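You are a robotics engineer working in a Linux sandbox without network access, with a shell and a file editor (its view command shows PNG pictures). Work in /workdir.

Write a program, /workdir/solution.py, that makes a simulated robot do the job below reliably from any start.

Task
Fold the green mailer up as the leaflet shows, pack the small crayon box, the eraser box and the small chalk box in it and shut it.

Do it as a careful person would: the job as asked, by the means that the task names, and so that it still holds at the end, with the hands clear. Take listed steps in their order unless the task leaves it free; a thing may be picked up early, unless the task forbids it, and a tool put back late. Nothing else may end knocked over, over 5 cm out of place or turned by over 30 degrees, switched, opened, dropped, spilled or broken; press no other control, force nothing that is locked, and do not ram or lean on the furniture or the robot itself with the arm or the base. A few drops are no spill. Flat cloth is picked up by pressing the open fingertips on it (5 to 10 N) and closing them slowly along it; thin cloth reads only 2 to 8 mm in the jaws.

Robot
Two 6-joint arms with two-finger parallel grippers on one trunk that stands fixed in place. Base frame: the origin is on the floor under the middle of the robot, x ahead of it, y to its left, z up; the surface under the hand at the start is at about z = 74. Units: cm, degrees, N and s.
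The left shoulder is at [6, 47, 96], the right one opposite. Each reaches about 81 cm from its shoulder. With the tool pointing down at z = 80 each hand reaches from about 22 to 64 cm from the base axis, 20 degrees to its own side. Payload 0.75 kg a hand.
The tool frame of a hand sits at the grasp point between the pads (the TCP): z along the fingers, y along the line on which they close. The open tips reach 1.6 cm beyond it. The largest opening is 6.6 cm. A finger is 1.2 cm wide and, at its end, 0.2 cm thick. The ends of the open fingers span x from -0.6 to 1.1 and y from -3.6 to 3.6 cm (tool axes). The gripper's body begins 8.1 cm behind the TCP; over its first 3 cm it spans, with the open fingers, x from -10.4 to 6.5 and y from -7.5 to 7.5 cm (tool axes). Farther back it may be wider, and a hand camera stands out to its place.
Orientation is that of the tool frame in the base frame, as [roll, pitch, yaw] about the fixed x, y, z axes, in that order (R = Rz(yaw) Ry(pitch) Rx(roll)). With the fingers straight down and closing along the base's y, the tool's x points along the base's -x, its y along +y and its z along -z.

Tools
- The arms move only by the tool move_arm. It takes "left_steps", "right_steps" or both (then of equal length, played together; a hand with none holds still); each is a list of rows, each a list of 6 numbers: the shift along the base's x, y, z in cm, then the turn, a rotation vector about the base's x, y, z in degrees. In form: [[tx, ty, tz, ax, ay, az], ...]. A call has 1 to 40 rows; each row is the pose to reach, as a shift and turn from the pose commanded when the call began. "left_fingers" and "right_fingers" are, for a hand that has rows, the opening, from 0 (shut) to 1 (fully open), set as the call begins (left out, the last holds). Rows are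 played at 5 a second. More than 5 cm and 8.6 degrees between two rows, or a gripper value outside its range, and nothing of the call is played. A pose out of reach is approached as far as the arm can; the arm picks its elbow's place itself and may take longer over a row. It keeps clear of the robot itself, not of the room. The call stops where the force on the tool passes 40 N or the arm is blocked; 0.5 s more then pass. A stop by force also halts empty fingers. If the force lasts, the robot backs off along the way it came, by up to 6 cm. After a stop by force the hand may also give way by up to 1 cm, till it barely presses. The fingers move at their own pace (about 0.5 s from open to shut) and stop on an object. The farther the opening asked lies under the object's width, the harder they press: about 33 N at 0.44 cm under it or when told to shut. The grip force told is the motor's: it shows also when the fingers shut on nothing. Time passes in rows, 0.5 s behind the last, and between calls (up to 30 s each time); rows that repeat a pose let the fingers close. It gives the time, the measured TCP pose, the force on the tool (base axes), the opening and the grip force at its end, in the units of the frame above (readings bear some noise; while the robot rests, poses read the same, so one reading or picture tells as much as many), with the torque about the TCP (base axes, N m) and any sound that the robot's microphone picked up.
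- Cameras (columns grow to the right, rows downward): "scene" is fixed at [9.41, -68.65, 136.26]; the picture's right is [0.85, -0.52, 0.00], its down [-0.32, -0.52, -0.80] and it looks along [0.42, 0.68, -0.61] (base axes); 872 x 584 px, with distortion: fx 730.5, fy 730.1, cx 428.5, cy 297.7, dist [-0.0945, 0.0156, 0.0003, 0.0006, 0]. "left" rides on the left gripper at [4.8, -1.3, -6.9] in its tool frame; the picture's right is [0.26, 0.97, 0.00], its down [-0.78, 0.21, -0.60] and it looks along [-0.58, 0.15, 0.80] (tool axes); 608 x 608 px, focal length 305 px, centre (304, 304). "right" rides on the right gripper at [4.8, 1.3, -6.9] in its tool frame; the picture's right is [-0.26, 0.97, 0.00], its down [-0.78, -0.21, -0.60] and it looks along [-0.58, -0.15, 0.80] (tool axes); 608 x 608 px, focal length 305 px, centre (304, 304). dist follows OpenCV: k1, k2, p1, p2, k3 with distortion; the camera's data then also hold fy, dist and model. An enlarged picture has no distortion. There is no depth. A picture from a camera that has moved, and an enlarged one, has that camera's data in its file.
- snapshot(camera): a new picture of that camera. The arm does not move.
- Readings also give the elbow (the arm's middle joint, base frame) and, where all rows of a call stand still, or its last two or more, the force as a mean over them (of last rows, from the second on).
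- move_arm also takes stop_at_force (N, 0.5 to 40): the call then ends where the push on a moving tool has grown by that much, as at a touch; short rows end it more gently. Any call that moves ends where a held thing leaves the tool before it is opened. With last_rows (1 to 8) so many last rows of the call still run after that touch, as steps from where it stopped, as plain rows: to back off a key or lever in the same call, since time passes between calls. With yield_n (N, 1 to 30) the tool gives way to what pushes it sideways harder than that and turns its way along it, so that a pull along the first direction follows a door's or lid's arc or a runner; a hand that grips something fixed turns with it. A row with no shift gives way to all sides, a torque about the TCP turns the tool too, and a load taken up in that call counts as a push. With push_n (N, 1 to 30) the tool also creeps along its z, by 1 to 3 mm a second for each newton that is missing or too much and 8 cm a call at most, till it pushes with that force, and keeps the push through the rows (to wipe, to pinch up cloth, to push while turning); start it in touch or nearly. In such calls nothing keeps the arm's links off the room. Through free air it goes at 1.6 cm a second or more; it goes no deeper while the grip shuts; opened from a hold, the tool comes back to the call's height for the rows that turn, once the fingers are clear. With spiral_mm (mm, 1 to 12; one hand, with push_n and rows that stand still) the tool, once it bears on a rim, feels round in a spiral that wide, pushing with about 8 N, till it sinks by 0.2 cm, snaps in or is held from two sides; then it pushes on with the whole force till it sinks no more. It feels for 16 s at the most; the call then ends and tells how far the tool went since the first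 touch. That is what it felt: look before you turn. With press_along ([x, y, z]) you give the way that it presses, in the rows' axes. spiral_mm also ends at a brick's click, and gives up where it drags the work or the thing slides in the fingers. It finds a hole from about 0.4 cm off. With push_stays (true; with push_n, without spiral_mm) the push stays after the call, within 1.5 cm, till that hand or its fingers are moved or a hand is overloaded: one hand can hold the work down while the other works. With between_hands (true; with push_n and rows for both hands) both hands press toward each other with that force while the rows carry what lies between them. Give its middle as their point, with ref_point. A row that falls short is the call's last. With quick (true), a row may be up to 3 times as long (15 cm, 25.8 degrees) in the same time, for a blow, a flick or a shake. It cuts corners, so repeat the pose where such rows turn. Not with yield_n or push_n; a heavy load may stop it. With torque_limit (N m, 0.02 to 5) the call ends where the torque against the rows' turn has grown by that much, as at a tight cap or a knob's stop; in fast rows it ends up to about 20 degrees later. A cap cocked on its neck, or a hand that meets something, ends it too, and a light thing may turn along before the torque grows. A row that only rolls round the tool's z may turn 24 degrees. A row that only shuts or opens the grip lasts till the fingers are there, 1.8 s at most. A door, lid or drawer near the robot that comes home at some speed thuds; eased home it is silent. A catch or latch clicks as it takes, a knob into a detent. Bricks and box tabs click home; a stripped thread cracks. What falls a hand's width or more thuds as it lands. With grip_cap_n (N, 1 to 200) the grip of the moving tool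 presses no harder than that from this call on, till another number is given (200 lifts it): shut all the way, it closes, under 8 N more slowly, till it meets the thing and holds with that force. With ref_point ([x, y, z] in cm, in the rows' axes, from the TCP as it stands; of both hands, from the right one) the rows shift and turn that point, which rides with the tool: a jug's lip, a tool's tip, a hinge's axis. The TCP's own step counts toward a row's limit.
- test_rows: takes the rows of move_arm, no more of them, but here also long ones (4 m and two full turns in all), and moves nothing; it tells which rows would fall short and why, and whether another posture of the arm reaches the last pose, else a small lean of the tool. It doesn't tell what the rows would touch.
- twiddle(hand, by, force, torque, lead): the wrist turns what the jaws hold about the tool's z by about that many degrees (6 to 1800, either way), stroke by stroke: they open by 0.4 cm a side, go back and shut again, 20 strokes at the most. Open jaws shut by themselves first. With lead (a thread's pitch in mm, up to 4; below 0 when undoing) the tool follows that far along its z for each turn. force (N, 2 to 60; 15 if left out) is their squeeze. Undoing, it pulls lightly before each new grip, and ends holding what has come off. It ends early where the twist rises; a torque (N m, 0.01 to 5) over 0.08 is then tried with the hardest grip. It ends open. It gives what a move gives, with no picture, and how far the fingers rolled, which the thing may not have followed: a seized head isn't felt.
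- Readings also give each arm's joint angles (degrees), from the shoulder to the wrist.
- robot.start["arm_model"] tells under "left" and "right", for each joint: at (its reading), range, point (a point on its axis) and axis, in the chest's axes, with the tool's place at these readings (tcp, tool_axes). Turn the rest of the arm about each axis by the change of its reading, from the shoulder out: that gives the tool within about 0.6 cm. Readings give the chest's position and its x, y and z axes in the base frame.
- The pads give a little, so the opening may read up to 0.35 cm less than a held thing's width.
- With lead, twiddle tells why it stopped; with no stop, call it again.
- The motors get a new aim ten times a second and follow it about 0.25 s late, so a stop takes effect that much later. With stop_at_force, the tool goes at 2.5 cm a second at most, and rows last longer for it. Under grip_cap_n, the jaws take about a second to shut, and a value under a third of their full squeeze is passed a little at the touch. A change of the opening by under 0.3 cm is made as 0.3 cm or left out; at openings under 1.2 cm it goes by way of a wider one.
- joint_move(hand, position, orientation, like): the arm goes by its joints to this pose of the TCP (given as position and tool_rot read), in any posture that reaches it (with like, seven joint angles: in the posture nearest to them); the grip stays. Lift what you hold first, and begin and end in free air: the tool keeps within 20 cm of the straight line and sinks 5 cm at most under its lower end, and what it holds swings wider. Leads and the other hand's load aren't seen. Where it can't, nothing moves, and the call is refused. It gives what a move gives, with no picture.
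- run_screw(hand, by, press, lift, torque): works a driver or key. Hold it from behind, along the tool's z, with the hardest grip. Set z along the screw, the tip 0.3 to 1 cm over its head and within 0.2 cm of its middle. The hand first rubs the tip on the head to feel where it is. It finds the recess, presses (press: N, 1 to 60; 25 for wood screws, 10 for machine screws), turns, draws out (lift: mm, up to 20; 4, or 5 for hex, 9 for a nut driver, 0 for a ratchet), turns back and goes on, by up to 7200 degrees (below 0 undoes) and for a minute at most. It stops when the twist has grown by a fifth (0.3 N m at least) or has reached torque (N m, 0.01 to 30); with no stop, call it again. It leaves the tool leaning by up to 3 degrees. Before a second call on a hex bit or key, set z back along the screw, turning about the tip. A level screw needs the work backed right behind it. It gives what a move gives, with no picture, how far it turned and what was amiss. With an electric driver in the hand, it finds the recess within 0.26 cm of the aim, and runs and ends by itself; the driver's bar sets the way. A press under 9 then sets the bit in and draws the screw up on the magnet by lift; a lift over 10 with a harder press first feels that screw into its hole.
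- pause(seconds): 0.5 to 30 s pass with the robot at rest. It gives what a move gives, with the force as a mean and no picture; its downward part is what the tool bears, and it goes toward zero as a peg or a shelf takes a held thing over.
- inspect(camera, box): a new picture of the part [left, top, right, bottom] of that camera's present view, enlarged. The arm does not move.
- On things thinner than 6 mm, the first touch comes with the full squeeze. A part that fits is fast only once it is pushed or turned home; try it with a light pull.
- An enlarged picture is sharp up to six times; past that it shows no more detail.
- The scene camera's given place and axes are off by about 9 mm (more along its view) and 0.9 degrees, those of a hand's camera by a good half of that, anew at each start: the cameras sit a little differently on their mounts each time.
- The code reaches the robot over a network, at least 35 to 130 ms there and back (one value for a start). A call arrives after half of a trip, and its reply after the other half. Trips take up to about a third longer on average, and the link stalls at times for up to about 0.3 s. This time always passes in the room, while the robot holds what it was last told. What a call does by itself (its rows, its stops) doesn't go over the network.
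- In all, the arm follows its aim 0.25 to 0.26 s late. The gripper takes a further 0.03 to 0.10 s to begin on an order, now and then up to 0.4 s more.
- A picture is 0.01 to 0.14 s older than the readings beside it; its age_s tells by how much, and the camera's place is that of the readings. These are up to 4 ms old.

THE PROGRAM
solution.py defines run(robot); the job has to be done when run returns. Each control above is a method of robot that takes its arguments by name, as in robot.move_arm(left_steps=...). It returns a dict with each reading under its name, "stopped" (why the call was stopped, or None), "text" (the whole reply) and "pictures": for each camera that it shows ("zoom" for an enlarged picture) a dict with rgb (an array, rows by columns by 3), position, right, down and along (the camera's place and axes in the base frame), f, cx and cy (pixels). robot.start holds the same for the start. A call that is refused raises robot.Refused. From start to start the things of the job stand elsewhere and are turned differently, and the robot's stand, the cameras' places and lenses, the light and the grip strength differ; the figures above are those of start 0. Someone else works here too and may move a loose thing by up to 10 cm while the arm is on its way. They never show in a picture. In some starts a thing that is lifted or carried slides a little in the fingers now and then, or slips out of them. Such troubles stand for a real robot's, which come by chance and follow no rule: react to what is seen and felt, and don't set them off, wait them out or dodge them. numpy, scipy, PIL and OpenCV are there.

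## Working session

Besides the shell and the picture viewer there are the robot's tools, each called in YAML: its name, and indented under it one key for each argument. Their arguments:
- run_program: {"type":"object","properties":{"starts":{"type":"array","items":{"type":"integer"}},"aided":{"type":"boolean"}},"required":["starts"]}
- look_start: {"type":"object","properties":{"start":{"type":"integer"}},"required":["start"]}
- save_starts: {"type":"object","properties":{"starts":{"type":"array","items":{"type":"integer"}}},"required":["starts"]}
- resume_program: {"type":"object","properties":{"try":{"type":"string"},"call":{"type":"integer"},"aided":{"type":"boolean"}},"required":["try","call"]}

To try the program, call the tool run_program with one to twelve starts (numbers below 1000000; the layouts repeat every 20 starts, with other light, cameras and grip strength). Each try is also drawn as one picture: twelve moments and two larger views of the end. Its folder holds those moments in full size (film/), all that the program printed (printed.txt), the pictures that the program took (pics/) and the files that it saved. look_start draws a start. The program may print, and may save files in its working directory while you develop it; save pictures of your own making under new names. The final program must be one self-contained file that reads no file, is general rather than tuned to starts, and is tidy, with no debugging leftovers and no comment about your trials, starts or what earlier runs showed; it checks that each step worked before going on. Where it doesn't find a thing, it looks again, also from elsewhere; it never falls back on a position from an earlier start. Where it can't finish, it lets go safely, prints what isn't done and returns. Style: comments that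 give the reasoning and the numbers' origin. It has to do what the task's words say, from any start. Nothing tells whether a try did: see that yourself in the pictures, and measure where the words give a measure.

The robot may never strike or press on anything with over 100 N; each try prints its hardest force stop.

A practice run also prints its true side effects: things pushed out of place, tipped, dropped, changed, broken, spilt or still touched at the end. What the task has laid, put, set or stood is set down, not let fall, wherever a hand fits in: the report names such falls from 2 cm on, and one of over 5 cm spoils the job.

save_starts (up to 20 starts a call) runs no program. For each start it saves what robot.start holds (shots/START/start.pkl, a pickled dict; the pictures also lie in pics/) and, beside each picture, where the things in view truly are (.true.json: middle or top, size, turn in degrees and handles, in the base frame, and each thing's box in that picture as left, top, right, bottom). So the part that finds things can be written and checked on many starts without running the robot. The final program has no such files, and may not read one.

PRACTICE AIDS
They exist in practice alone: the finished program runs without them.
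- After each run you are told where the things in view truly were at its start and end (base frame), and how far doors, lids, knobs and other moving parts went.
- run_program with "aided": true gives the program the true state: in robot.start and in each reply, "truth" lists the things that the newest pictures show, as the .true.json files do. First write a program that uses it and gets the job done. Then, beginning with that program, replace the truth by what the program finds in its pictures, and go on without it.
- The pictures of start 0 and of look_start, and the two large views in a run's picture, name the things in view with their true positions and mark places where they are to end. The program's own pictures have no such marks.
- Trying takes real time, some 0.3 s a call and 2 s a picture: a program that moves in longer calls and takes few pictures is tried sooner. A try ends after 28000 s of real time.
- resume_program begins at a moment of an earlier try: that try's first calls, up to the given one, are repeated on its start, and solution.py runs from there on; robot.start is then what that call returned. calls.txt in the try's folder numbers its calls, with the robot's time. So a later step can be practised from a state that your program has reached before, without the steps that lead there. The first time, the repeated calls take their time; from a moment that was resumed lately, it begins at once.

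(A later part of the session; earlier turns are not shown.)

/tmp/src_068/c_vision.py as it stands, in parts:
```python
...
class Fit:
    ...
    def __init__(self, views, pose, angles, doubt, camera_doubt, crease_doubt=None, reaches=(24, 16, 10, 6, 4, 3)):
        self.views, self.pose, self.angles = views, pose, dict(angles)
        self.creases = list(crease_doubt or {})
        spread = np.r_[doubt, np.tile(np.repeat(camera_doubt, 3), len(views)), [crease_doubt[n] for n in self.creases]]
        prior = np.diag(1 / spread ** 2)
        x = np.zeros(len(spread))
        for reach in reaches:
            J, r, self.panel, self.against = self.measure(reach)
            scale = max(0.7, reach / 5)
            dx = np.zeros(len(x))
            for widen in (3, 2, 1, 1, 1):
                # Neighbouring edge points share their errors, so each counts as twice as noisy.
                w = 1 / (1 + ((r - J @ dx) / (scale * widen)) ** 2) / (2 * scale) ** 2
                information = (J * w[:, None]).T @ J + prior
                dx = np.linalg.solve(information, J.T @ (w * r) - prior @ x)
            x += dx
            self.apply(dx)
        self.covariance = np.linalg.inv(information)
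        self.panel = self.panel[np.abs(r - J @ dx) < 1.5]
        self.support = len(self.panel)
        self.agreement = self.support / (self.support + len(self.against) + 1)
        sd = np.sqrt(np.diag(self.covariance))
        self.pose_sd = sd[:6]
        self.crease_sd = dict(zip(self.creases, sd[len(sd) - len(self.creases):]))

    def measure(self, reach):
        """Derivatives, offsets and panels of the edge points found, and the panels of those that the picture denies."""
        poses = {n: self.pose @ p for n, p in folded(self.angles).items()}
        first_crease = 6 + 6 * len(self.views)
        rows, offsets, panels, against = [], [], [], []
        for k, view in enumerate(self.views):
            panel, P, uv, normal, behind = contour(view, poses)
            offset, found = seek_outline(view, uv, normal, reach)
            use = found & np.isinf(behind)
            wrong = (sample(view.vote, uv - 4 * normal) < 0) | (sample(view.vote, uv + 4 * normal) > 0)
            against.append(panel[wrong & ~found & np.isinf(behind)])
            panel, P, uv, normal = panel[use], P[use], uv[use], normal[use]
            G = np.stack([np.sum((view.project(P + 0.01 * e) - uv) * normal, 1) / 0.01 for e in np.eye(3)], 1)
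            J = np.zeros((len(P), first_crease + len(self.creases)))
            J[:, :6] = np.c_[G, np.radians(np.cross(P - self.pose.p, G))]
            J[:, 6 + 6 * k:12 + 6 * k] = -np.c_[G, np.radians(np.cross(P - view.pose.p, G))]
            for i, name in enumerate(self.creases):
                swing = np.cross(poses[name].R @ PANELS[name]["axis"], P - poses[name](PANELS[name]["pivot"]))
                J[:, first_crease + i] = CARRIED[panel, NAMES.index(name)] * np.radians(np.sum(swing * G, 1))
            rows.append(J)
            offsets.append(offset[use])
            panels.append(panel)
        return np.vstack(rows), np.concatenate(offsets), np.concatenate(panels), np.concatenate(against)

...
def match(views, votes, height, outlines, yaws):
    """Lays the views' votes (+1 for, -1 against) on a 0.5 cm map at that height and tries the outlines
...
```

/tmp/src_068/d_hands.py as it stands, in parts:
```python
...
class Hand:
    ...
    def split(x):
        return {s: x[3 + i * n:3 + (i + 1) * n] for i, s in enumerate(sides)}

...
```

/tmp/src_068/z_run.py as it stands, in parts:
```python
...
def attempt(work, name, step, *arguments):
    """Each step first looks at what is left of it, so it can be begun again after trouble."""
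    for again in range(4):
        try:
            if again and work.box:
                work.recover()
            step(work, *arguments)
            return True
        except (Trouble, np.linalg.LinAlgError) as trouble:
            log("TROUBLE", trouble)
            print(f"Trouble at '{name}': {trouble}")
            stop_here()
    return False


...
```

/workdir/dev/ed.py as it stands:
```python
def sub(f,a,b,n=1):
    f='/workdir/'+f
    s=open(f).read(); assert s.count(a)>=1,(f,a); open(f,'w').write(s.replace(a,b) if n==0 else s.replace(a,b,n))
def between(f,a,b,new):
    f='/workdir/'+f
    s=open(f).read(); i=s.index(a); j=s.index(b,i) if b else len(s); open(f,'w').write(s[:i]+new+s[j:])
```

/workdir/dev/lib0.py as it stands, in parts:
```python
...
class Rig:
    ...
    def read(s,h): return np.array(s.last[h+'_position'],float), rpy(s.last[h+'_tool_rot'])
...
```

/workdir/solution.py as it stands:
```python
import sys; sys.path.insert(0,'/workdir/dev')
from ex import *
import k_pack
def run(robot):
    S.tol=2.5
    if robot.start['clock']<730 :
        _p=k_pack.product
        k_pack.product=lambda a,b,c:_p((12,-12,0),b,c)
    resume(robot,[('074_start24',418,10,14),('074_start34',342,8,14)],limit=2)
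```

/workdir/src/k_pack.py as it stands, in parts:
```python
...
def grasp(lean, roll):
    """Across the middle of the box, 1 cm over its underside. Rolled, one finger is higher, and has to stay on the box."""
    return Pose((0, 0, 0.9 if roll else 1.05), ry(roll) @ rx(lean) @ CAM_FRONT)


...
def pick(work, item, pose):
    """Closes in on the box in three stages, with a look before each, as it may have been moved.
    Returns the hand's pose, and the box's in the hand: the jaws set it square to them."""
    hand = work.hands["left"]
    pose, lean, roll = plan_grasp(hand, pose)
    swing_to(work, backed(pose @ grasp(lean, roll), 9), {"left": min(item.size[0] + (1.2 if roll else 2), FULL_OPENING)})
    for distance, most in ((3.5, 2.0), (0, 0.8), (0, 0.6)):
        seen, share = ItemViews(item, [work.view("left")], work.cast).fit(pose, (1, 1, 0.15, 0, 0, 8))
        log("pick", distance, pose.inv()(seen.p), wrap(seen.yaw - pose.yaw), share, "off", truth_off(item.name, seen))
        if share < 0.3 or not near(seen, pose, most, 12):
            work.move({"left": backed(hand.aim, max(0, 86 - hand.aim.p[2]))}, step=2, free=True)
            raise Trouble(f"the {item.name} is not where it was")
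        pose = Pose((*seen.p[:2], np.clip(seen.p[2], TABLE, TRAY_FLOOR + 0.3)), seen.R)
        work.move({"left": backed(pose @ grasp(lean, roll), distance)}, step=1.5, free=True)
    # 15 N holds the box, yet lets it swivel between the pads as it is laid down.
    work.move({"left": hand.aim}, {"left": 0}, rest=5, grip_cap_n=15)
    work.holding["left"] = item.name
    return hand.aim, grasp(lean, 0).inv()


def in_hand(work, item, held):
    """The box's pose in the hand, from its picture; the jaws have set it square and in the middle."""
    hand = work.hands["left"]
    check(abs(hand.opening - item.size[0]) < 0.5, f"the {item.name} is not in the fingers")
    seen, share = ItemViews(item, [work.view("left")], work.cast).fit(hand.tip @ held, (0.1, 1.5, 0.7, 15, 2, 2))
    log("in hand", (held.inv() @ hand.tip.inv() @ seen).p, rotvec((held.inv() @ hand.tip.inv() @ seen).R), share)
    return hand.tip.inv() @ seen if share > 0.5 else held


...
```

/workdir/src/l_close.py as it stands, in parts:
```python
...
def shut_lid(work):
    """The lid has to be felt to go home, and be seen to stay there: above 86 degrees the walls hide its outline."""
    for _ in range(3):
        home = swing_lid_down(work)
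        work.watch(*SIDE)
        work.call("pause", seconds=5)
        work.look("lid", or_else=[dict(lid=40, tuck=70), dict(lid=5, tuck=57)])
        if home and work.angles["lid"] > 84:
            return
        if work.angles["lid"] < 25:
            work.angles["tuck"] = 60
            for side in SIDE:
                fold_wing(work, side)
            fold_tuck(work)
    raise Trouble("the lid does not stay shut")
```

```bash
cd /workdir; dev/lg 170 075 24 | grep -vE 'fold_wing:3|hold:|LOOK (hold|fold_tuck)|open_and|shut_on' | cut -c1-170; dev/lg 190 076 34 | grep -vE 'fold_wing:3|hold:|LOOK (hold|fold_tuck)|open_and|shut_on|backstop' | cut -c1-170
```

```text
075_start24
[418] RESUME ('074_start24', 418, 10, 14) 0.05
[418] STEP 10 leave the wings room beside the boxes
[419] swing_to:28 back=90 topL=94 earFR=89 earBR=89 outerR=90 topR=94 innerR=86 mailer(33.8,-9.4,74.1,-107,0)
[420] look_inside:141 front=90
[422] room [0 0.9 0] [array([2.4, 6.6, 3.3]), array([-7 , -3.6, 4.2]), array([-3 , 2 , 4.4])]
[423] make_room:201 earFL=89 innerL=85
[424] make_room:202 l e[0.3 0.1 0.6] F[-6 -5 6] w0.0 outerL=90
[425] make_room:206 l e[0.7 -0.3 0.6] F[-5 -6 6] w0.0 
[426] make_room:206 l e[1.1 -0.6 0.6] F[-2 -5 5] w0.0 crayon(33.9,-9.4,75.1,-17,0)
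[427] make_room:207 l e[0 0 0.1] F[1 1 -3] w0.0 
[432] room [0 0 0] [array([2.4, 6.6, 3.3]), array([-7 , -3.6, 4.2]), array([-2.7, 2.3, 4.8])]
[432] STEP 11 fold the left wing in
[435] watch:103 earBL=89
[454] fold_wing:40 l e[0.2 -0.1 0.1] F[-4 -5 1] w0.0 
[455] fold_wing:42 wingL=93
[458] STEP 12 fold the right wing in
[480] fold_wing:40 r e[-0.1 -0.2 -0.1] F[1 0 2] w0.0 
[481] fold_wing:42 wingR=94
[484] STEP 13 fold the tuck
[499] set_backstop:55 l e[0 0 -0.1] F[7 5 -3] w0.0 
[501] fold_tuck:71 r e[-0.4 -0.1 0.4] F[1 -6 7] w0.19 lid=6 tuck=101 mailer(33.7,-10.6,74.2,-74,0)
[502] fold_tuck:72 r e[-0.3 0 0] F[0 -2 0] w0.18 lid=3 tuck=66
[506] STEP 14 shut the lid
[507] set_backstop:54 mailer(33.3,-10.8,74.1,-73,0)
[508] set_backstop:55 l e[0.1 0 -0.1] F[7 4 -3] w0.0 
[510] swing_lid_down:113 r e[0.2 0.1 0.4] F[-3 7 2] w4.3 tuck=80
[511] swing_lid_down:115 r e[0.2 0.3 0.7] F[-3 5 4] w4.3 tuck=98
[512] swing_lid_down:115 r e[0.2 0.3 0.7] F[-2 4 4] w4.3 lid=14 tuck=112
[513] swing_lid_down:115 r e[0.1 0.4 0.7] F[-3 4 4] w4.3 lid=18 tuck=118
[514] swing_lid_down:115 r e[0.1 0.4 0.7] F[-2 4 3] w4.32 lid=26
[515] swing_lid_down:115 r e[0.1 0.3 0.6] F[-2 2 3] w4.32 lid=34 tuck=122
[516] swing_lid_down:115 r e[0.1 0.3 0.7] F[-1 2 2] w4.34 lid=41
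[517] swing_lid_down:115 r e[0.1 0.3 0.7] F[0 1 4] w4.34 lid=48
[518] swing_lid_down:121 r e[-0.1 0.1 0.5] F[3 -5 5] w4.37 lid=63 tuck=114
[519] swing_lid_down:126 r e[-0.1 0.1 0.3] F[3 -5 3] w4.74 lid=86 tuck=93 mailer(33.8,-10.4,74.1,-74,0)
[520] swing_lid_down:129 r e[-0.1 0.2 0.5] F[-2 1 8] w4.72 lid=92 tuck=88
[520] press -0.27
[527] LOOK shut_lid:144 3 1012 0.99 [1001, 972, 826] moved [-0.1 -0.1] 0 off None at [34.05 -10.33] -74 {'lid': 87}
[529] END 237s cpu 7 {'move_arm': array([82 , 205.12]), 'snapshot': array([27 , 22.44]), 'pause': array([1 , 2.2]), 'inspect': array([1 , 0.84])}
076_start34
[342] RESUME ('074_start34', 342, 8, 14) 0.05
[342] STEP 8 pack the chalk box
[343] pack:169 front=90 back=90 earFR=89 earBR=89 outerR=90 topR=94 innerR=85 mailer(32.8,-9.2,74.2,-107,0)
[345] LOOK pack:169 2 332 0.93 moved [0.1 0] 0 off [0.37 -0.06] 0.1 {'topR': (81, 94), 'innerR': (94, 85)}
[346] swing_to:28 topL=94
[347] seek chalk box [63.73 25.56 74.35] 2.27 0.96
[348] swing_to:28
[349] pick 3.50 [0 0.12 -0.08] 0.42 0.98 off [0.53 -0.06 -0.12] -0.3
[351] pick 0 [0.01 -0.1 -0.11] 0.09 0.98 off [0.52 0.04 -0.23] -0.2
[353] pick 0 [0 -0.29 0.03] 0.16 0.94 off [0.51 0.33 -0.19] -0.1
[355] pick:69 l e[-0.3 0 0] F[-1 7 0] w3.72 
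[356] take:158 chalk(63.2,25.6,80.8,92,1)
[357] swing_to:28
[358] in hand [0.02 0.55 0.01] [-2.87 -0.81 0.9] 0.97
[359] lay_in:115 earFL=89 outerL=90 innerL=85 chalk(34.3,-4.5,82.8,163,7)
[360] lay_in:117 l e[-0.1 0.2 0] F[-7 -5 0] w3.72 earBL=89 chalk(34.8,-4.7,78.7,163,3)
[361] lay_in:119 l e[-0.1 0.2 0] F[-7 -5 0] w3.72 chalk(34.7,-4.7,76.1,163,1)
[362] lay_in:120 l e[-0.1 0.1 0] F[-5 -4 1] w3.72 chalk(34.7,-4.6,75.7,163,1)
[363] lay_in:122 l e[-0.2 0.1 0] F[-2 -2 0] w4.03 chalk(34.7,-4.5,75.1,163,0)
[368] inside [('eraser box', 1562, array([2.4, 6.9])), ('chalk box', 2238, array([-7 , 5.3])), ('crayon box', 0, 0)]
[368] STEP 9 pack the crayon box
[371] LOOK pack:169 2 324 0.94 moved [-0.1 -0.2] 0 off [0.3 0.06] -0.0 {'topR': (80, 94), 'innerR': (94, 85)}
[373] seek crayon box [47.16 25.66 74.26] 2.30 0.95
[375] pick 3.50 [0.04 0.21 -0.04] 0.99 0.94 off [0.53 -0.15 -0.18] 0.3
[377] pick 0 [0.01 -0.02 0] -0.30 0.99 off [0.52 -0.13 -0.18] -0.0
[379] pick 0 [0.03 0 0.01] 0.06 0.95 off [0.49 -0.13 -0.17] 0.0
[381] pick:69 l e[0 -0.2 -0.1] F[0 0 4] w5.11 
[382] take:158 crayon(46.5,25.6,81.0,93,0)
[383] swing_to:28
[384] in hand [-0.03 0 -0.15] [-0.79 -2.58 0.57] 0.94
[385] lay_in:115 crayon(32.5,-8.8,82.4,163,13)
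[386] lay_in:117 l e[-0.1 0.1 0] F[-6 -5 1] w5.11 crayon(33.0,-9.0,79.4,163,13)
[387] lay_in:119 l e[0 0.1 0.1] F[-6 -5 1] w5.11 crayon(32.9,-9.1,76.9,163,12)
[388] lay_in:120 l e[0 0.2 0.2] F[1 0 1] w5.11 
[389] lay_in:122 l e[-0.3 0.1 0] F[-2 -2 0] w5.42 crayon(32.9,-9.1,75.2,164,0)
[394] inside [('eraser box', 1571, array([2.5, 6.9])), ('chalk box', 2195, array([-6.9, 5.3])), ('crayon box', 2315, array([-2.7, 2.3]))]
[394] STEP 10 leave the wings room beside the boxes
[398] room [0 0 0] [array([2.6 , 6.94, 3.5]), array([-6.9, -3.3, 4.8]), array([-2.7, 2.4, 4.9])]
[398] STEP 11 fold the left wing in
[420] fold_wing:40 l e[0.4 -0.2 0.1] F[-2 -2 1] w0.0 wingL=158
[421] fold_wing:42 wingL=92
[424] STEP 12 fold the right wing in
[446] fold_wing:40 r e[0 0.1 -0.2] F[2 -4 0] w0.0 mailer(33.3,-10.9,74.1,-75,0)
[447] fold_wing:42 wingR=95
[451] STEP 13 fold the tuck
[468] fold_tuck:71 r e[-0.3 -0.2 0.4] F[1 -5 7] w0.19 lid=8 tuck=101 mailer(33.5,-10.6,74.3,-73,2)
[469] fold_tuck:72 r e[-0.2 0.1 0] F[0 1 0] w0.19 lid=2 tuck=67 mailer(33.5,-10.6,74.1,-74,0)
[473] STEP 14 shut the lid
[477] swing_lid_down:113 r e[0.1 0 0.4] F[-4 5 1] w4.3 tuck=78
[478] swing_lid_down:115 r e[0.1 0 0.5] F[-4 5 4] w4.3 lid=6 tuck=97
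[479] swing_lid_down:115 r e[0.2 0.2 0.7] F[-2 5 4] w4.3 lid=15 tuck=108
[480] swing_lid_down:115 r e[0.1 0.2 0.7] F[-2 4 4] w4.32 lid=23 tuck=112
[481] swing_lid_down:115 r e[0.1 0.2 0.6] F[-2 2 2] w4.32 lid=30 tuck=115
[482] swing_lid_down:115 r e[0 0.2 0.7] F[-2 2 4] w4.32 lid=37
[483] swing_lid_down:115 r e[0 0.1 0.7] F[-1 1 4] w4.34 lid=44
[484] swing_lid_down:115 r e[0 0.1 0.7] F[1 0 6] w4.37 lid=51
[485] swing_lid_down:121 r e[-0.1 0 0.3] F[3 -4 4] w4.37 lid=66 tuck=106
[486] swing_lid_down:126 r e[-0.1 0.1 0.4] F[2 -4 3] w4.75 lid=84 tuck=95
[487] swing_lid_down:129 r e[0 0.1 0.5] F[1 -3 7] w4.75 lid=92 tuck=88
[487] press -0.23
[494] LOOK shut_lid:144 3 962 0.98 [945, 909, 785] moved [0 0.1] 0 off None at [34.08 -10.45] -74 {'lid': 85}
[496] END 322s cpu 9 {'move_arm': array([110 , 273.73]), 'snapshot': array([42 , 36.66]), 'pause': array([1 , 2.06]), 'inspect': array([1 , 0.91])}
```

```bash
cd /workdir; cat > /tmp/e.py <<'E'
from ed import *
f='src/k_pack.py'
sub(f,"Returns the hand's pose, and the box's in the hand: the jaws set it square to them.","Returns the hand's pose, and the box's pose in the hand.")
sub(f,'return hand.aim, grasp(lean, 0).inv()','return hand.aim, grasp(lean, roll).inv()')
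sub(f,"from its picture; the jaws have set it square and in the middle.","from its picture; it can only have slid or swivelled between the pads.")
sub('src/l_close.py','work.angles["lid"] > 84:','work.angles["lid"] > 83.5:')
sub('src/l_close.py','above 86 degrees the walls hide its outline','from 85 degrees on the walls hide its outline')
E
dev/py /tmp/e.py; cat > dev/build.py <<'E'
import glob,re,ast
HEAD='''"""Folds a roll-end mailer as its leaflet shows, packs three small boxes in it and shuts it.

The mailer is modelled as rigid panels on creases, and that model is fitted to the green outline in the
cameras' pictures before and after each fold. The flat blank also serves as a gauge for the arms' and the
cameras' errors. Creases spring back, so each one is folded beyond its angle and held till it has set.
"""
'''
out=HEAD
for f in sorted(glob.glob('/workdir/src/[a-z]_*.py')):
    lines=[l for l in open(f).read().split('\n') if not re.match(r'from [a-z]_\w+ import \*|\s*(log|note|stop_here)\(',l)]
    out+='\n'.join(lines).strip('\n')+'\n\n\n'
out=out.rstrip('\n')+'\n'
tree=ast.parse(out)
open('/workdir/solution.py','w').write(out)
names=[n.id for n in ast.walk(tree) if isinstance(n,ast.Name) and isinstance(n.ctx,ast.Load)]+[n.attr for n in ast.walk(tree) if isinstance(n,ast.Attribute) and isinstance(n.ctx,ast.Load)]
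defs=[n.name for n in ast.walk(tree) if isinstance(n,(ast.FunctionDef,ast.ClassDef))]+[n.id for n in ast.walk(tree) if isinstance(n,ast.Name) and isinstance(n.ctx,ast.Store)]+[n.attr for n in ast.walk(tree) if isinstance(n,ast.Attribute) and isinstance(n.ctx,ast.Store)]+[a.asname or a.name for n in ast.walk(tree) if isinstance(n,(ast.Import,ast.ImportFrom)) for a in n.names]
print('unused',sorted({d for d in defs if d not in names and not d.startswith('_')}))
import builtins
args=[a.arg for a in ast.walk(tree) if isinstance(a,ast.arg)]+[h.name for h in ast.walk(tree) if isinstance(h,ast.ExceptHandler)]
print('undefined',sorted({n.id for n in ast.walk(tree) if isinstance(n,ast.Name) and n.id not in defs+args and not hasattr(builtins,n.id)}))
top=[n.name for n in tree.body if isinstance(n,(ast.FunctionDef,ast.ClassDef))]+[t.id for n in tree.body if isinstance(n,ast.Assign) for x in n.targets for t in ast.walk(x) if isinstance(t,ast.Name)]
print('twice',{t for t in top if top.count(t)>1})
L=out.split('\n'); print(len(L),'lines; long:',[(i+1,len(l)) for i,l in enumerate(L) if len(l)>130])
E
python3 dev/build.py; python3 -c "import solution"; cat dev/py
```

```text
unused ['crease_sd', 'pose_sd', 'run']
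undefined []
twice set()
1930 lines; long: [(787, 132), (860, 132), (1323, 132), (1708, 131)]
#!/bin/bash
cd /tmp; PYTHONPATH=$PYTHONPATH:/workdir/dev python3 "$@"
```

```bash
cd /workdir; cat > /tmp/e.py <<'E'
from ed import *
between('src/c_vision.py','        sd = np.sqrt(np.diag(self.covariance))','\n    def measure','')
sub('src/z_run.py','except (Trouble, np.linalg.LinAlgError) as trouble:','except (Trouble, ValueError, cv2.error) as trouble:')
sub('src/z_run.py','''so it can be begun again after trouble."""''','''so it can be begun again after trouble,
    which includes a picture that gives a fit nothing to work on."""''')
E
dev/py /tmp/e.py; python3 dev/build.py; python3 -c "import solution"; sed -n '782,787p;855,858p' solution.py | cut -c1-140; grep -n 'self.covariance = ' -A8 solution.py
```

```text
unused ['run']
undefined []
twice set()
1928 lines; long: [(784, 132), (857, 132), (1320, 132), (1705, 131)]
            while done < count and all(near(t[done], t[last], 1.5, 4) for t in ways.values()):
                done += 1
        return {s: [self.hands[s].aim.toward(t[done], k) for k in (0.33, 0.67)] + t[done:] for s, t in ways.items() if done < count}

    def view(self, camera):
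        view = View(self.call("snapshot", camera=camera)["pictures"][camera])
                blank = calibrate(rig.hands, sightings, blank)
            hand.aim = hand.tip
        hand.tip_in_camera, share = find_fingertips(views, (hand.mount @ nudge(hand.errors[12:])).inv() @ NOMINAL_TIP, hand.opening)
        hand.aim = hand.tip
397:        self.covariance = np.linalg.inv(information)
398-        self.panel = self.panel[np.abs(r - J @ dx) < 1.5]
399-        self.support = len(self.panel)
400-        self.agreement = self.support / (self.support + len(self.against) + 1)
401-
402-    def measure(self, reach):
403-        """Derivatives, offsets and panels of the edge points found, and the panels of those that the picture denies."""
404-        poses = {n: self.pose @ p for n, p in folded(self.angles).items()}
405-        first_crease = 6 + 6 * len(self.views)
```

run_program:
  starts: [40,41,42,43,44,45,46,47,48,49,50,51]

```text
start 40: the program ran to its end; ended at 1005 s after 519 calls; force stops 0; side effects: none; picture: runs/077_start40/film.png
truly, at the start (base frame, cm): green mailer middle [36.0, -18.8, 74.1], turned -99.0 degrees; small crayon box middle [46.8, 13.6, 75.2], turned -129.0 degrees; green mailer inside top [36.4, -18.8, 74.3], turned -99.0 degrees; eraser box middle [40.4, 19.3, 75.2], turned -129.0 degrees; small chalk box middle [34.4, 24.6, 75.2], turned -129.0 degrees; supply tray middle [40.4, 19.3, 74.5], turned -132.0 degrees; green mailer left inner wall middle [38.8, -0.4, 74.1], turned to -0.0 degrees (shut 90.0, open 0.0); green mailer left wall top middle [38.3, -3.5, 74.1], turned to -0.0 degrees (shut 90.0, open 0.0); green mailer left front ear middle [29.9, -6.5, 74.1], turned to -0.0 degrees (shut 90.0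, open 0.0); green mailer left outer wall middle [37.8, -6.7, 74.1], turned to -0.0 degrees (shut 90.0, open 0.0); green mailer front wall middle [28.0, -17.5, 74.1], turned to 0.0 degrees (shut 90.0, open 0.0); green mailer left back ear middle [45.5, -8.9, 74.1], turned to 0.0 degrees (shut 90.0, open 0.0); green mailer back wall middle [43.9, -20.0, 74.1], turned to -0.0 degrees (shut 90.0, open 0.0); green mailer right front ear middle [26.4, -28.7, 74.1], turned to -0.0 degrees (shut 90.0, open 0.0); green mailer right outer wall middle [34.1, -30.9, 74.1], turned to -0.0 degrees (shut 90.0, open 0.0); green mailer left lid wing middle [53.3, -11.0, 74.1], turned to 0.0 degrees (shut 90.0, open 0.0)
truly, at the end (base frame, cm): green mailer right wall top middle [36.0, -18.9, 79.9], turned to 93.7 degrees (shut 90.0, open 0.0); green mailer left wall top middle [30.3, -1.8, 79.9], turned to 93.7 degrees (shut 90.0, open 0.0); green mailer right outer wall middle [36.1, -19.2, 77.1], turned to 89.5 degrees (shut 90.0, open 0.0); green mailer left outer wall middle [30.2, -1.4, 77.1], turned to 89.5 degrees (shut 90.0, open 0.0); green mailer right inner wall middle [35.9, -18.5, 77.1], turned to 85.6 degrees (shut 90.0, open 0.0); green mailer right lid wing middle [35.8, -18.0, 77.6], turned to 92.7 degrees (shut 90.0, open 0.0); green mailer left inner wall middle [30.4, -2.1, 77.1], turned to 85.5 degrees (shut 90.0, open 0.0); green mailer left lid wing middle [30.7, -2.6, 77.6], turned to 93.0 degrees (shut 90.0, open 0.0); supply tray middle [40.4, 19.3, 74.5], turned -132.0 degrees; green mailer lid middle [33.2, -10.3, 79.7], turned to 91.5 degrees (shut 90.0, open 0.0); green mailer back wall middle [38.0, -8.7, 77.1], turned to 91.2 degrees (shut 90.0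, open 0.0); green mailer front wall middle [28.3, -12.0, 77.0], turned to 89.3 degrees (shut 90.0, open 0.0); day cup middle [46.0, -57.4, 75.5], turned -90.0 degrees; day cup middle [53.0, -55.3, 75.5], turned -90.0 degrees; timer battery middle [61.0, -56.7, 76.9], turned -90.0 degrees; day cup middle [53.0, -62.5, 75.5], turned -90.0 degrees
truly, parts that move: green mailer left inner wall turns from 90 (shut) to 0 (open) degrees: -0 at the start, -0.1 to 109.8 on the way, 85.5 at the end; green mailer left wall top turns from 90 (shut) to 0 (open) degrees: -0 at the start, -0 to 99.5 on the way, 93.7 at the end; green mailer left front ear turns from 90 (shut) to 0 (open) degrees: -0 at the start, -13.8 to 143.4 on the way, 89.4 at the end; green mailer left outer wall turns from 90 (shut) to 0 (open) degrees: -0 at the start, -0.1 to 90.5 on the way, 89.5 at the end; green mailer front wall turns from 90 (shut) to 0 (open) degrees: 0 at the start, 0 to 143 on the way, 89.3 at the end; green mailer left back ear turns from 90 (shut) to 0 (open) degrees: 0 at the start, -1.2 to 133.2 on the way, 89.5 at the end; green mailer back wall turns from 90 (shut) to 0 (open) degrees: -0 at the start, -0.2 to 139.2 on the way, 91.2 at the end; green mailer right front ear turns from 90 (shut) to 0 (open) degrees: -0 at the start, -13.8 to 152.4 on the way, 89.4 at the end
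The mailer is folded, packed and shut.

start 41: the program ran to its end; ended at 1046 s after 527 calls; force stops 0; side effects: none; picture: runs/077_start41/film.png
truly, at the start (base frame, cm): green mailer middle [39.0, -4.9, 74.1], turned -78.0 degrees; small crayon box middle [35.2, 31.2, 75.2], turned 69.0 degrees; green mailer inside top [39.3, -4.9, 74.3], turned -78.0 degrees; eraser box middle [43.1, 27.6, 75.2], turned 69.0 degrees; small chalk box middle [50.4, 24.3, 75.2], turned 69.0 degrees; green mailer left front ear middle [28.8, 4.3, 74.1], turned to -0.0 degrees (shut 90.0, open 0.0); green mailer front wall middle [31.1, -6.7, 74.1], turned to 0.0 degrees (shut 90.0, open 0.0); supply tray middle [43.1, 27.6, 74.5], turned 66.0 degrees; green mailer left outer wall middle [36.3, 7.0, 74.1], turned to -0.0 degrees (shut 90.0, open 0.0); green mailer left wall top middle [35.6, 10.2, 74.1], turned to -0.0 degrees (shut 90.0, open 0.0); green mailer left inner wall middle [34.9, 13.3, 74.1], turned to -0.0 degrees (shut 90.0, open 0.0); green mailer right front ear middle [33.7, -17.6, 74.1], turned to -0.0 degrees (shut 90.0, open 0.0); green mailer left back ear middle [44.2, 7.7, 74.1], turned to 0.0 degrees (shut 90.0, open 0.0); green mailer back wall middle [46.8, -3.2, 74.1], turned to -0.0 degrees (shut 90.0, open 0.0); green mailer right outer wall middle [41.6, -16.9, 74.1], turned to -0.0 degrees (shut 90.0, open 0.0); green mailer right wall top middle [42.3, -20.1, 74.1], turned to -0.0 degrees (shut 90.0, open 0.0)
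truly, at the end (base frame, cm): green mailer right wall top middle [36.8, -19.1, 79.9], turned to 93.5 degrees (shut 90.0, open 0.0); green mailer left wall top middle [31.0, -2.0, 79.9], turned to 93.8 degrees (shut 90.0, open 0.0); green mailer right outer wall middle [36.9, -19.4, 77.1], turned to 89.5 degrees (shut 90.0, open 0.0); green mailer left outer wall middle [30.9, -1.7, 77.1], turned to 89.5 degrees (shut 90.0, open 0.0); green mailer right inner wall middle [36.7, -18.8, 77.1], turned to 85.7 degrees (shut 90.0, open 0.0); green mailer right lid wing middle [36.6, -18.2, 77.6], turned to 92.1 degrees (shut 90.0, open 0.0); green mailer left inner wall middle [31.2, -2.4, 77.1], turned to 85.5 degrees (shut 90.0, open 0.0); green mailer left lid wing middle [31.6, -3.2, 77.7], turned to 102.6 degrees (shut 90.0, open 0.0); green mailer lid middle [34.0, -10.6, 79.7], turned to 91.5 degrees (shut 90.0, open 0.0); day cup middle [51.0, -47.4, 75.5], turned -90.0 degrees; green mailer back wall middle [38.7, -9.0, 77.1], turned to 91.2 degrees (shut 90.0, open 0.0); green mailer front wall middle [29.0, -12.2, 77.0], turned to 89.3 degrees (shut 90.0, open 0.0); day cup middle [58.0, -45.3, 75.5], turned -90.0 degrees; supply tray middle [43.1, 27.6, 74.5], turned 66.0 degrees; day cup middle [51.0, -54.7, 75.5], turned -90.0 degrees; day cup middle [58.0, -52.5, 75.5], turned -90.0 degrees
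truly, parts that move: green mailer left front ear turns from 90 (shut) to 0 (open) degrees: -0 at the start, -15.7 to 150 on the way, 89.4 at the end; green mailer front wall turns from 90 (shut) to 0 (open) degrees: 0 at the start, 0 to 143.8 on the way, 89.3 at the end; green mailer left outer wall turns from 90 (shut) to 0 (open) degrees: -0 at the start, -0 to 90.5 on the way, 89.5 at the end; green mailer left wall top turns from 90 (shut) to 0 (open) degrees: -0 at the start, -0 to 99.5 on the way, 93.8 at the end; green mailer left inner wall turns from 90 (shut) to 0 (open) degrees: -0 at the start, -0.1 to 110.1 on the way, 85.5 at the end; green mailer right front ear turns from 90 (shut) to 0 (open) degrees: -0 at the start, -15.7 to 153.9 on the way, 89.4 at the end; green mailer left back ear turns from 90 (shut) to 0 (open) degrees: 0 at the start, -1.2 to 129.2 on the way, 89.5 at the end; green mailer back wall turns from 90 (shut) to 0 (open) degrees: -0 at the start, -0.1 to 138.1 on the way, 91.2 at the end
The mailer is folded, packed and shut.

start 42: the program ran to its end; ended at 998 s after 486 calls; force stops 0; side effects: none; picture: runs/077_start42/film.png
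truly, at the start (base frame, cm): green mailer middle [34.3, -12.4, 74.1], turned -92.0 degrees; small crayon box middle [48.3, 23.2, 75.2], turned -99.0 degrees; green mailer inside top [34.7, -12.4, 74.3], turned -92.0 degrees; eraser box middle [39.9, 25.0, 75.2], turned -99.0 degrees; small chalk box middle [32.1, 26.8, 75.2], turned -99.0 degrees; green mailer left outer wall middle [34.7, -0.1, 74.1], turned to -0.0 degrees (shut 90.0, open 0.0); green mailer left wall top middle [34.8, 3.1, 74.1], turned to -0.0 degrees (shut 90.0, open 0.0); green mailer left back ear middle [42.6, -1.4, 74.1], turned to 0.0 degrees (shut 90.0, open 0.0); green mailer left front ear middle [26.8, -0.9, 74.1], turned to -0.0 degrees (shut 90.0, open 0.0); green mailer back wall middle [42.4, -12.6, 74.1], turned to -0.0 degrees (shut 90.0, open 0.0); green mailer front wall middle [26.3, -12.2, 74.1], turned to 0.0 degrees (shut 90.0, open 0.0); green mailer left inner wall middle [34.9, 6.2, 74.1], turned to -0.0 degrees (shut 90.0, open 0.0); green mailer left lid wing middle [50.6, -2.5, 74.1], turned to 0.0 degrees (shut 90.0, open 0.0); green mailer lid middle [50.3, -12.8, 74.1], turned to -0.0 degrees (shut 90.0, open 0.0); green mailer right outer wall middle [34.0, -24.6, 74.1], turned to -0.0 degrees (shut 90.0, open 0.0); supply tray middle [39.9, 25.0, 74.5], turned -102.0 degrees
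truly, at the end (base frame, cm): green mailer right wall top middle [36.2, -19.0, 79.9], turned to 93.5 degrees (shut 90.0, open 0.0); green mailer left wall top middle [31.1, -1.7, 79.9], turned to 93.8 degrees (shut 90.0, open 0.0); green mailer right outer wall middle [36.3, -19.3, 77.1], turned to 89.5 degrees (shut 90.0, open 0.0); green mailer left outer wall middle [31.0, -1.4, 77.1], turned to 89.5 degrees (shut 90.0, open 0.0); green mailer left lid wing middle [31.4, -2.5, 77.6], turned to 89.9 degrees (shut 90.0, open 0.0); green mailer right inner wall middle [36.1, -18.6, 77.1], turned to 85.8 degrees (shut 90.0, open 0.0); green mailer left inner wall middle [31.2, -2.1, 77.1], turned to 85.5 degrees (shut 90.0, open 0.0); green mailer right lid wing middle [36.1, -18.0, 77.6], turned to 94.0 degrees (shut 90.0, open 0.0); green mailer lid middle [33.7, -10.3, 79.7], turned to 91.4 degrees (shut 90.0, open 0.0); supply tray middle [39.9, 25.0, 74.5], turned -102.0 degrees; green mailer back wall middle [38.5, -8.9, 77.1], turned to 91.2 degrees (shut 90.0, open 0.0); green mailer tuck flap middle [29.0, -11.8, 76.9], turned to 88.1 degrees (shut 90.0, open 0.0); green mailer front wall middle [28.7, -11.8, 77.0], turned to 89.2 degrees (shut 90.0, open 0.0); day cup middle [46.0, -52.4, 75.5], turned -90.0 degrees; day cup middle [53.0, -50.3, 75.5], turned -90.0 degrees; timer battery middle [61.0, -51.7, 76.9], turned -90.0 degrees
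truly, parts that move: green mailer left outer wall turns from 90 (shut) to 0 (open) degrees: -0 at the start, -0 to 90.5 on the way, 89.5 at the end; green mailer left wall top turns from 90 (shut) to 0 (open) degrees: -0 at the start, -0 to 99.5 on the way, 93.8 at the end; green mailer left back ear turns from 90 (shut) to 0 (open) degrees: 0 at the start, -1.2 to 130.2 on the way, 89.5 at the end; green mailer left front ear turns from 90 (shut) to 0 (open) degrees: -0 at the start, -14.3 to 148.8 on the way, 89.4 at the end; green mailer back wall turns from 90 (shut) to 0 (open) degrees: -0 at the start, -0 to 138.6 on the way, 91.2 at the end; green mailer front wall turns from 90 (shut) to 0 (open) degrees: 0 at the start, 0 to 143.3 on the way, 89.2 at the end; green mailer left inner wall turns from 90 (shut) to 0 (open) degrees: -0 at the start, -0 to 110.7 on the way, 85.5 at the end; green mailer left lid wing turns from 90 (shut) to 0 (open) degrees: 0 at the start, 0 to 155.6 on the way, 89.9 at the end
The mailer is folded, packed and shut.

start 43: the program ran to its end; ended at 969 s after 513 calls; force stops 0; side effects: none; picture: runs/077_start43/film.png
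truly, at the start (base frame, cm): green mailer middle [36.9, -20.0, 74.1], turned -102.0 degrees; small crayon box middle [51.8, 23.3, 75.2], turned -27.0 degrees; green mailer inside top [37.3, -20.1, 74.3], turned -102.0 degrees; eraser box middle [47.4, 15.9, 75.2], turned -27.0 degrees; small chalk box middle [43.4, 8.9, 75.2], turned -27.0 degrees; green mailer front wall middle [29.1, -18.4, 74.1], turned to 0.0 degrees (shut 90.0, open 0.0); green mailer back wall middle [44.9, -21.7, 74.1], turned to -0.0 degrees (shut 90.0, open 0.0); green mailer right outer wall middle [34.5, -32.0, 74.1], turned to -0.0 degrees (shut 90.0, open 0.0); green mailer left outer wall middle [39.4, -8.0, 74.1], turned to -0.0 degrees (shut 90.0, open 0.0); green mailer right front ear middle [27.0, -29.5, 74.1], turned to -0.0 degrees (shut 90.0, open 0.0); green mailer left front ear middle [31.4, -7.5, 74.1], turned to -0.0 degrees (shut 90.0, open 0.0); green mailer right back ear middle [42.5, -32.6, 74.1], turned to 0.0 degrees (shut 90.0, open 0.0); green mailer left back ear middle [46.9, -10.6, 74.1], turned to 0.0 degrees (shut 90.0, open 0.0); green mailer right wall top middle [33.9, -35.2, 74.1], turned to -0.0 degrees (shut 90.0, open 0.0); green mailer left wall top middle [40.0, -4.9, 74.1], turned to -0.0 degrees (shut 90.0, open 0.0); green mailer lid middle [52.6, -23.2, 74.1], turned to -0.0 degrees (shut 90.0, open 0.0)
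truly, at the end (base frame, cm): green mailer right wall top middle [35.1, -19.0, 79.9], turned to 93.7 degrees (shut 90.0, open 0.0); green mailer left wall top middle [29.7, -1.8, 79.9], turned to 93.7 degrees (shut 90.0, open 0.0); green mailer right outer wall middle [35.2, -19.3, 77.1], turned to 89.5 degrees (shut 90.0, open 0.0); green mailer left outer wall middle [29.6, -1.5, 77.1], turned to 89.5 degrees (shut 90.0, open 0.0); green mailer right inner wall middle [35.0, -18.6, 77.1], turned to 85.6 degrees (shut 90.0, open 0.0); green mailer right lid wing middle [34.9, -18.0, 77.7], turned to 96.1 degrees (shut 90.0, open 0.0); green mailer left inner wall middle [29.8, -2.1, 77.1], turned to 85.6 degrees (shut 90.0, open 0.0); green mailer left lid wing middle [30.1, -2.7, 77.7], turned to 95.1 degrees (shut 90.0, open 0.0); green mailer lid middle [32.5, -10.4, 79.8], turned to 90.5 degrees (shut 90.0, open 0.0); green mailer back wall middle [37.3, -8.9, 77.1], turned to 90.8 degrees (shut 90.0, open 0.0); green mailer tuck flap middle [27.7, -11.8, 77.2], turned to 89.1 degrees (shut 90.0, open 0.0); green mailer front wall middle [27.5, -11.9, 77.0], turned to 89.6 degrees (shut 90.0, open 0.0); supply tray middle [47.5, 15.9, 74.5], turned -30.0 degrees; day cup middle [51.0, -62.4, 75.5], turned -90.0 degrees; day cup middle [58.0, -60.3, 75.5], turned -90.0 degrees; mailer leaflet middle [76.8, -23.3, 87.3], turned -95.0 degrees
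truly, parts that move: green mailer front wall turns from 90 (shut) to 0 (open) degrees: 0 at the start, 0 to 144 on the way, 89.6 at the end; green mailer back wall turns from 90 (shut) to 0 (open) degrees: -0 at the start, -0 to 138.8 on the way, 90.8 at the end; green mailer right outer wall turns from 90 (shut) to 0 (open) degrees: -0 at the start, -0.1 to 90.4 on the way, 89.5 at the end; green mailer left outer wall turns from 90 (shut) to 0 (open) degrees: -0 at the start, -0 to 90.5 on the way, 89.5 at the end; green mailer right front ear turns from 90 (shut) to 0 (open) degrees: -0 at the start, -16.3 to 150.7 on the way, 89.4 at the end; green mailer left front ear turns from 90 (shut) to 0 (open) degrees: -0 at the start, -16.3 to 143.8 on the way, 89.4 at the end; green mailer right back ear turns from 90 (shut) to 0 (open) degrees: 0 at the start, -20.8 to 134.6 on the way, 89.4 at the end; green mailer left back ear turns from 90 (shut) to 0 (open) degrees: 0 at the start, -1.2 to 133.2 on the way, 89.4 at the end
The mailer is folded, packed and shut.

start 44: the program ran to its end; ended at 1003 s after 529 calls; force stops 0; side effects: none; picture: runs/077_start44/film.png
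truly, at the start (base frame, cm): green mailer middle [37.4, -19.4, 74.1], turned -102.0 degrees; small crayon box middle [39.1, 27.0, 75.2], turned 3.0 degrees; green mailer inside top [37.8, -19.5, 74.3], turned -102.0 degrees; eraser box middle [39.1, 18.4, 75.2], turned 3.0 degrees; small chalk box middle [39.1, 10.4, 75.2], turned 3.0 degrees; green mailer left front ear middle [32.0, -6.7, 74.1], turned to -0.0 degrees (shut 90.0, open 0.0); green mailer front wall middle [29.6, -17.7, 74.1], turned to 0.0 degrees (shut 90.0, open 0.0); green mailer left outer wall middle [40.0, -7.4, 74.1], turned to -0.0 degrees (shut 90.0, open 0.0); green mailer left wall top middle [40.6, -4.2, 74.1], turned to -0.0 degrees (shut 90.0, open 0.0); green mailer left inner wall middle [41.3, -1.1, 74.1], turned to -0.0 degrees (shut 90.0, open 0.0); supply tray middle [39.1, 18.4, 74.5], turned 0.0 degrees; green mailer left back ear middle [47.5, -10.0, 74.1], turned to 0.0 degrees (shut 90.0, open 0.0); green mailer back wall middle [45.3, -21.0, 74.1], turned to -0.0 degrees (shut 90.0, open 0.0); green mailer right front ear middle [27.4, -28.7, 74.1], turned to -0.0 degrees (shut 90.0, open 0.0); green mailer right outer wall middle [34.9, -31.4, 74.1], turned to -0.0 degrees (shut 90.0, open 0.0); green mailer right back ear middle [42.9, -32.0, 74.1], turned to 0.0 degrees (shut 90.0, open 0.0)
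truly, at the end (base frame, cm): green mailer right wall top middle [36.4, -19.8, 79.9], turned to 93.5 degrees (shut 90.0, open 0.0); green mailer left wall top middle [31.2, -2.5, 79.9], turned to 93.9 degrees (shut 90.0, open 0.0); green mailer right outer wall middle [36.5, -20.1, 77.1], turned to 89.5 degrees (shut 90.0, open 0.0); green mailer left outer wall middle [31.1, -2.2, 77.1], turned to 89.5 degrees (shut 90.0, open 0.0); green mailer right inner wall middle [36.3, -19.4, 77.1], turned to 85.8 degrees (shut 90.0, open 0.0); green mailer right lid wing middle [36.3, -18.8, 77.6], turned to 94.9 degrees (shut 90.0, open 0.0); green mailer left inner wall middle [31.3, -2.8, 77.1], turned to 85.4 degrees (shut 90.0, open 0.0); green mailer left lid wing middle [31.6, -3.4, 77.6], turned to 93.6 degrees (shut 90.0, open 0.0); supply tray middle [39.1, 18.4, 74.5], turned 0.0 degrees; green mailer lid middle [33.9, -11.1, 79.7], turned to 91.5 degrees (shut 90.0, open 0.0); green mailer back wall middle [38.7, -9.6, 77.1], turned to 91.2 degrees (shut 90.0, open 0.0); green mailer tuck flap middle [29.1, -12.5, 76.9], turned to 88.1 degrees (shut 90.0, open 0.0); green mailer front wall middle [28.9, -12.6, 77.0], turned to 89.2 degrees (shut 90.0, open 0.0); day cup middle [51.0, -57.4, 75.5], turned -90.0 degrees; day cup middle [58.0, -55.3, 75.5], turned -90.0 degrees; day cup middle [51.0, -64.7, 75.5], turned -90.0 degrees
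truly, parts that move: green mailer left front ear turns from 90 (shut) to 0 (open) degrees: -0 at the start, -13.7 to 148.6 on the way, 89.4 at the end; green mailer front wall turns from 90 (shut) to 0 (open) degrees: 0 at the start, 0 to 143 on the way, 89.2 at the end; green mailer left outer wall turns from 90 (shut) to 0 (open) degrees: -0 at the start, -0.1 to 90.5 on the way, 89.5 at the end; green mailer left wall top turns from 90 (shut) to 0 (open) degrees: -0 at the start, -0 to 99.5 on the way, 93.9 at the end; green mailer left inner wall turns from 90 (shut) to 0 (open) degrees: -0 at the start, -0 to 110.2 on the way, 85.4 at the end; green mailer left back ear turns from 90 (shut) to 0 (open) degrees: 0 at the start, -1.2 to 132 on the way, 89.5 at the end; green mailer back wall turns from 90 (shut) to 0 (open) degrees: -0 at the start, -0.3 to 137.5 on the way, 91.2 at the end; green mailer right front ear turns from 90 (shut) to 0 (open) degrees: -0 at the start, -13.7 to 141.1 on the way, 89.4 at the end
The mailer is folded, packed and shut.

start 45: the program ran to its end; ended at 1000 s after 499 calls; force stops 0; side effects: none; picture: runs/077_start45/film.png
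truly, at the start (base frame, cm): green mailer middle [39.0, -13.7, 74.1], turned -60.0 degrees; small crayon box middle [53.8, 33.5, 75.2], turned -33.0 degrees; green mailer inside top [39.3, -13.5, 74.3], turned -60.0 degrees; eraser box middle [48.7, 26.5, 75.2], turned -33.0 degrees; small chalk box middle [44.0, 20.1, 75.2], turned -33.0 degrees; supply tray middle [48.7, 26.5, 74.5], turned -36.0 degrees; green mailer left outer wall middle [32.8, -3.1, 74.1], turned to -0.0 degrees (shut 90.0, open 0.0); green mailer left wall top middle [31.1, -0.3, 74.1], turned to -0.0 degrees (shut 90.0, open 0.0); green mailer left back ear middle [40.1, 0.0, 74.1], turned to 0.0 degrees (shut 90.0, open 0.0); green mailer left front ear middle [26.5, -8.0, 74.1], turned to -0.0 degrees (shut 90.0, open 0.0); green mailer left inner wall middle [29.5, 2.4, 74.1], turned to -0.0 degrees (shut 90.0, open 0.0); green mailer back wall middle [45.9, -9.6, 74.1], turned to -0.0 degrees (shut 90.0, open 0.0); green mailer front wall middle [32.1, -17.7, 74.1], turned to 0.0 degrees (shut 90.0, open 0.0); green mailer left lid wing middle [47.5, 3.3, 74.1], turned to 0.0 degrees (shut 90.0, open 0.0); green mailer lid middle [52.7, -5.6, 74.1], turned to -0.0 degrees (shut 90.0, open 0.0); green mailer right outer wall middle [45.2, -24.2, 74.1], turned to -0.0 degrees (shut 90.0, open 0.0)
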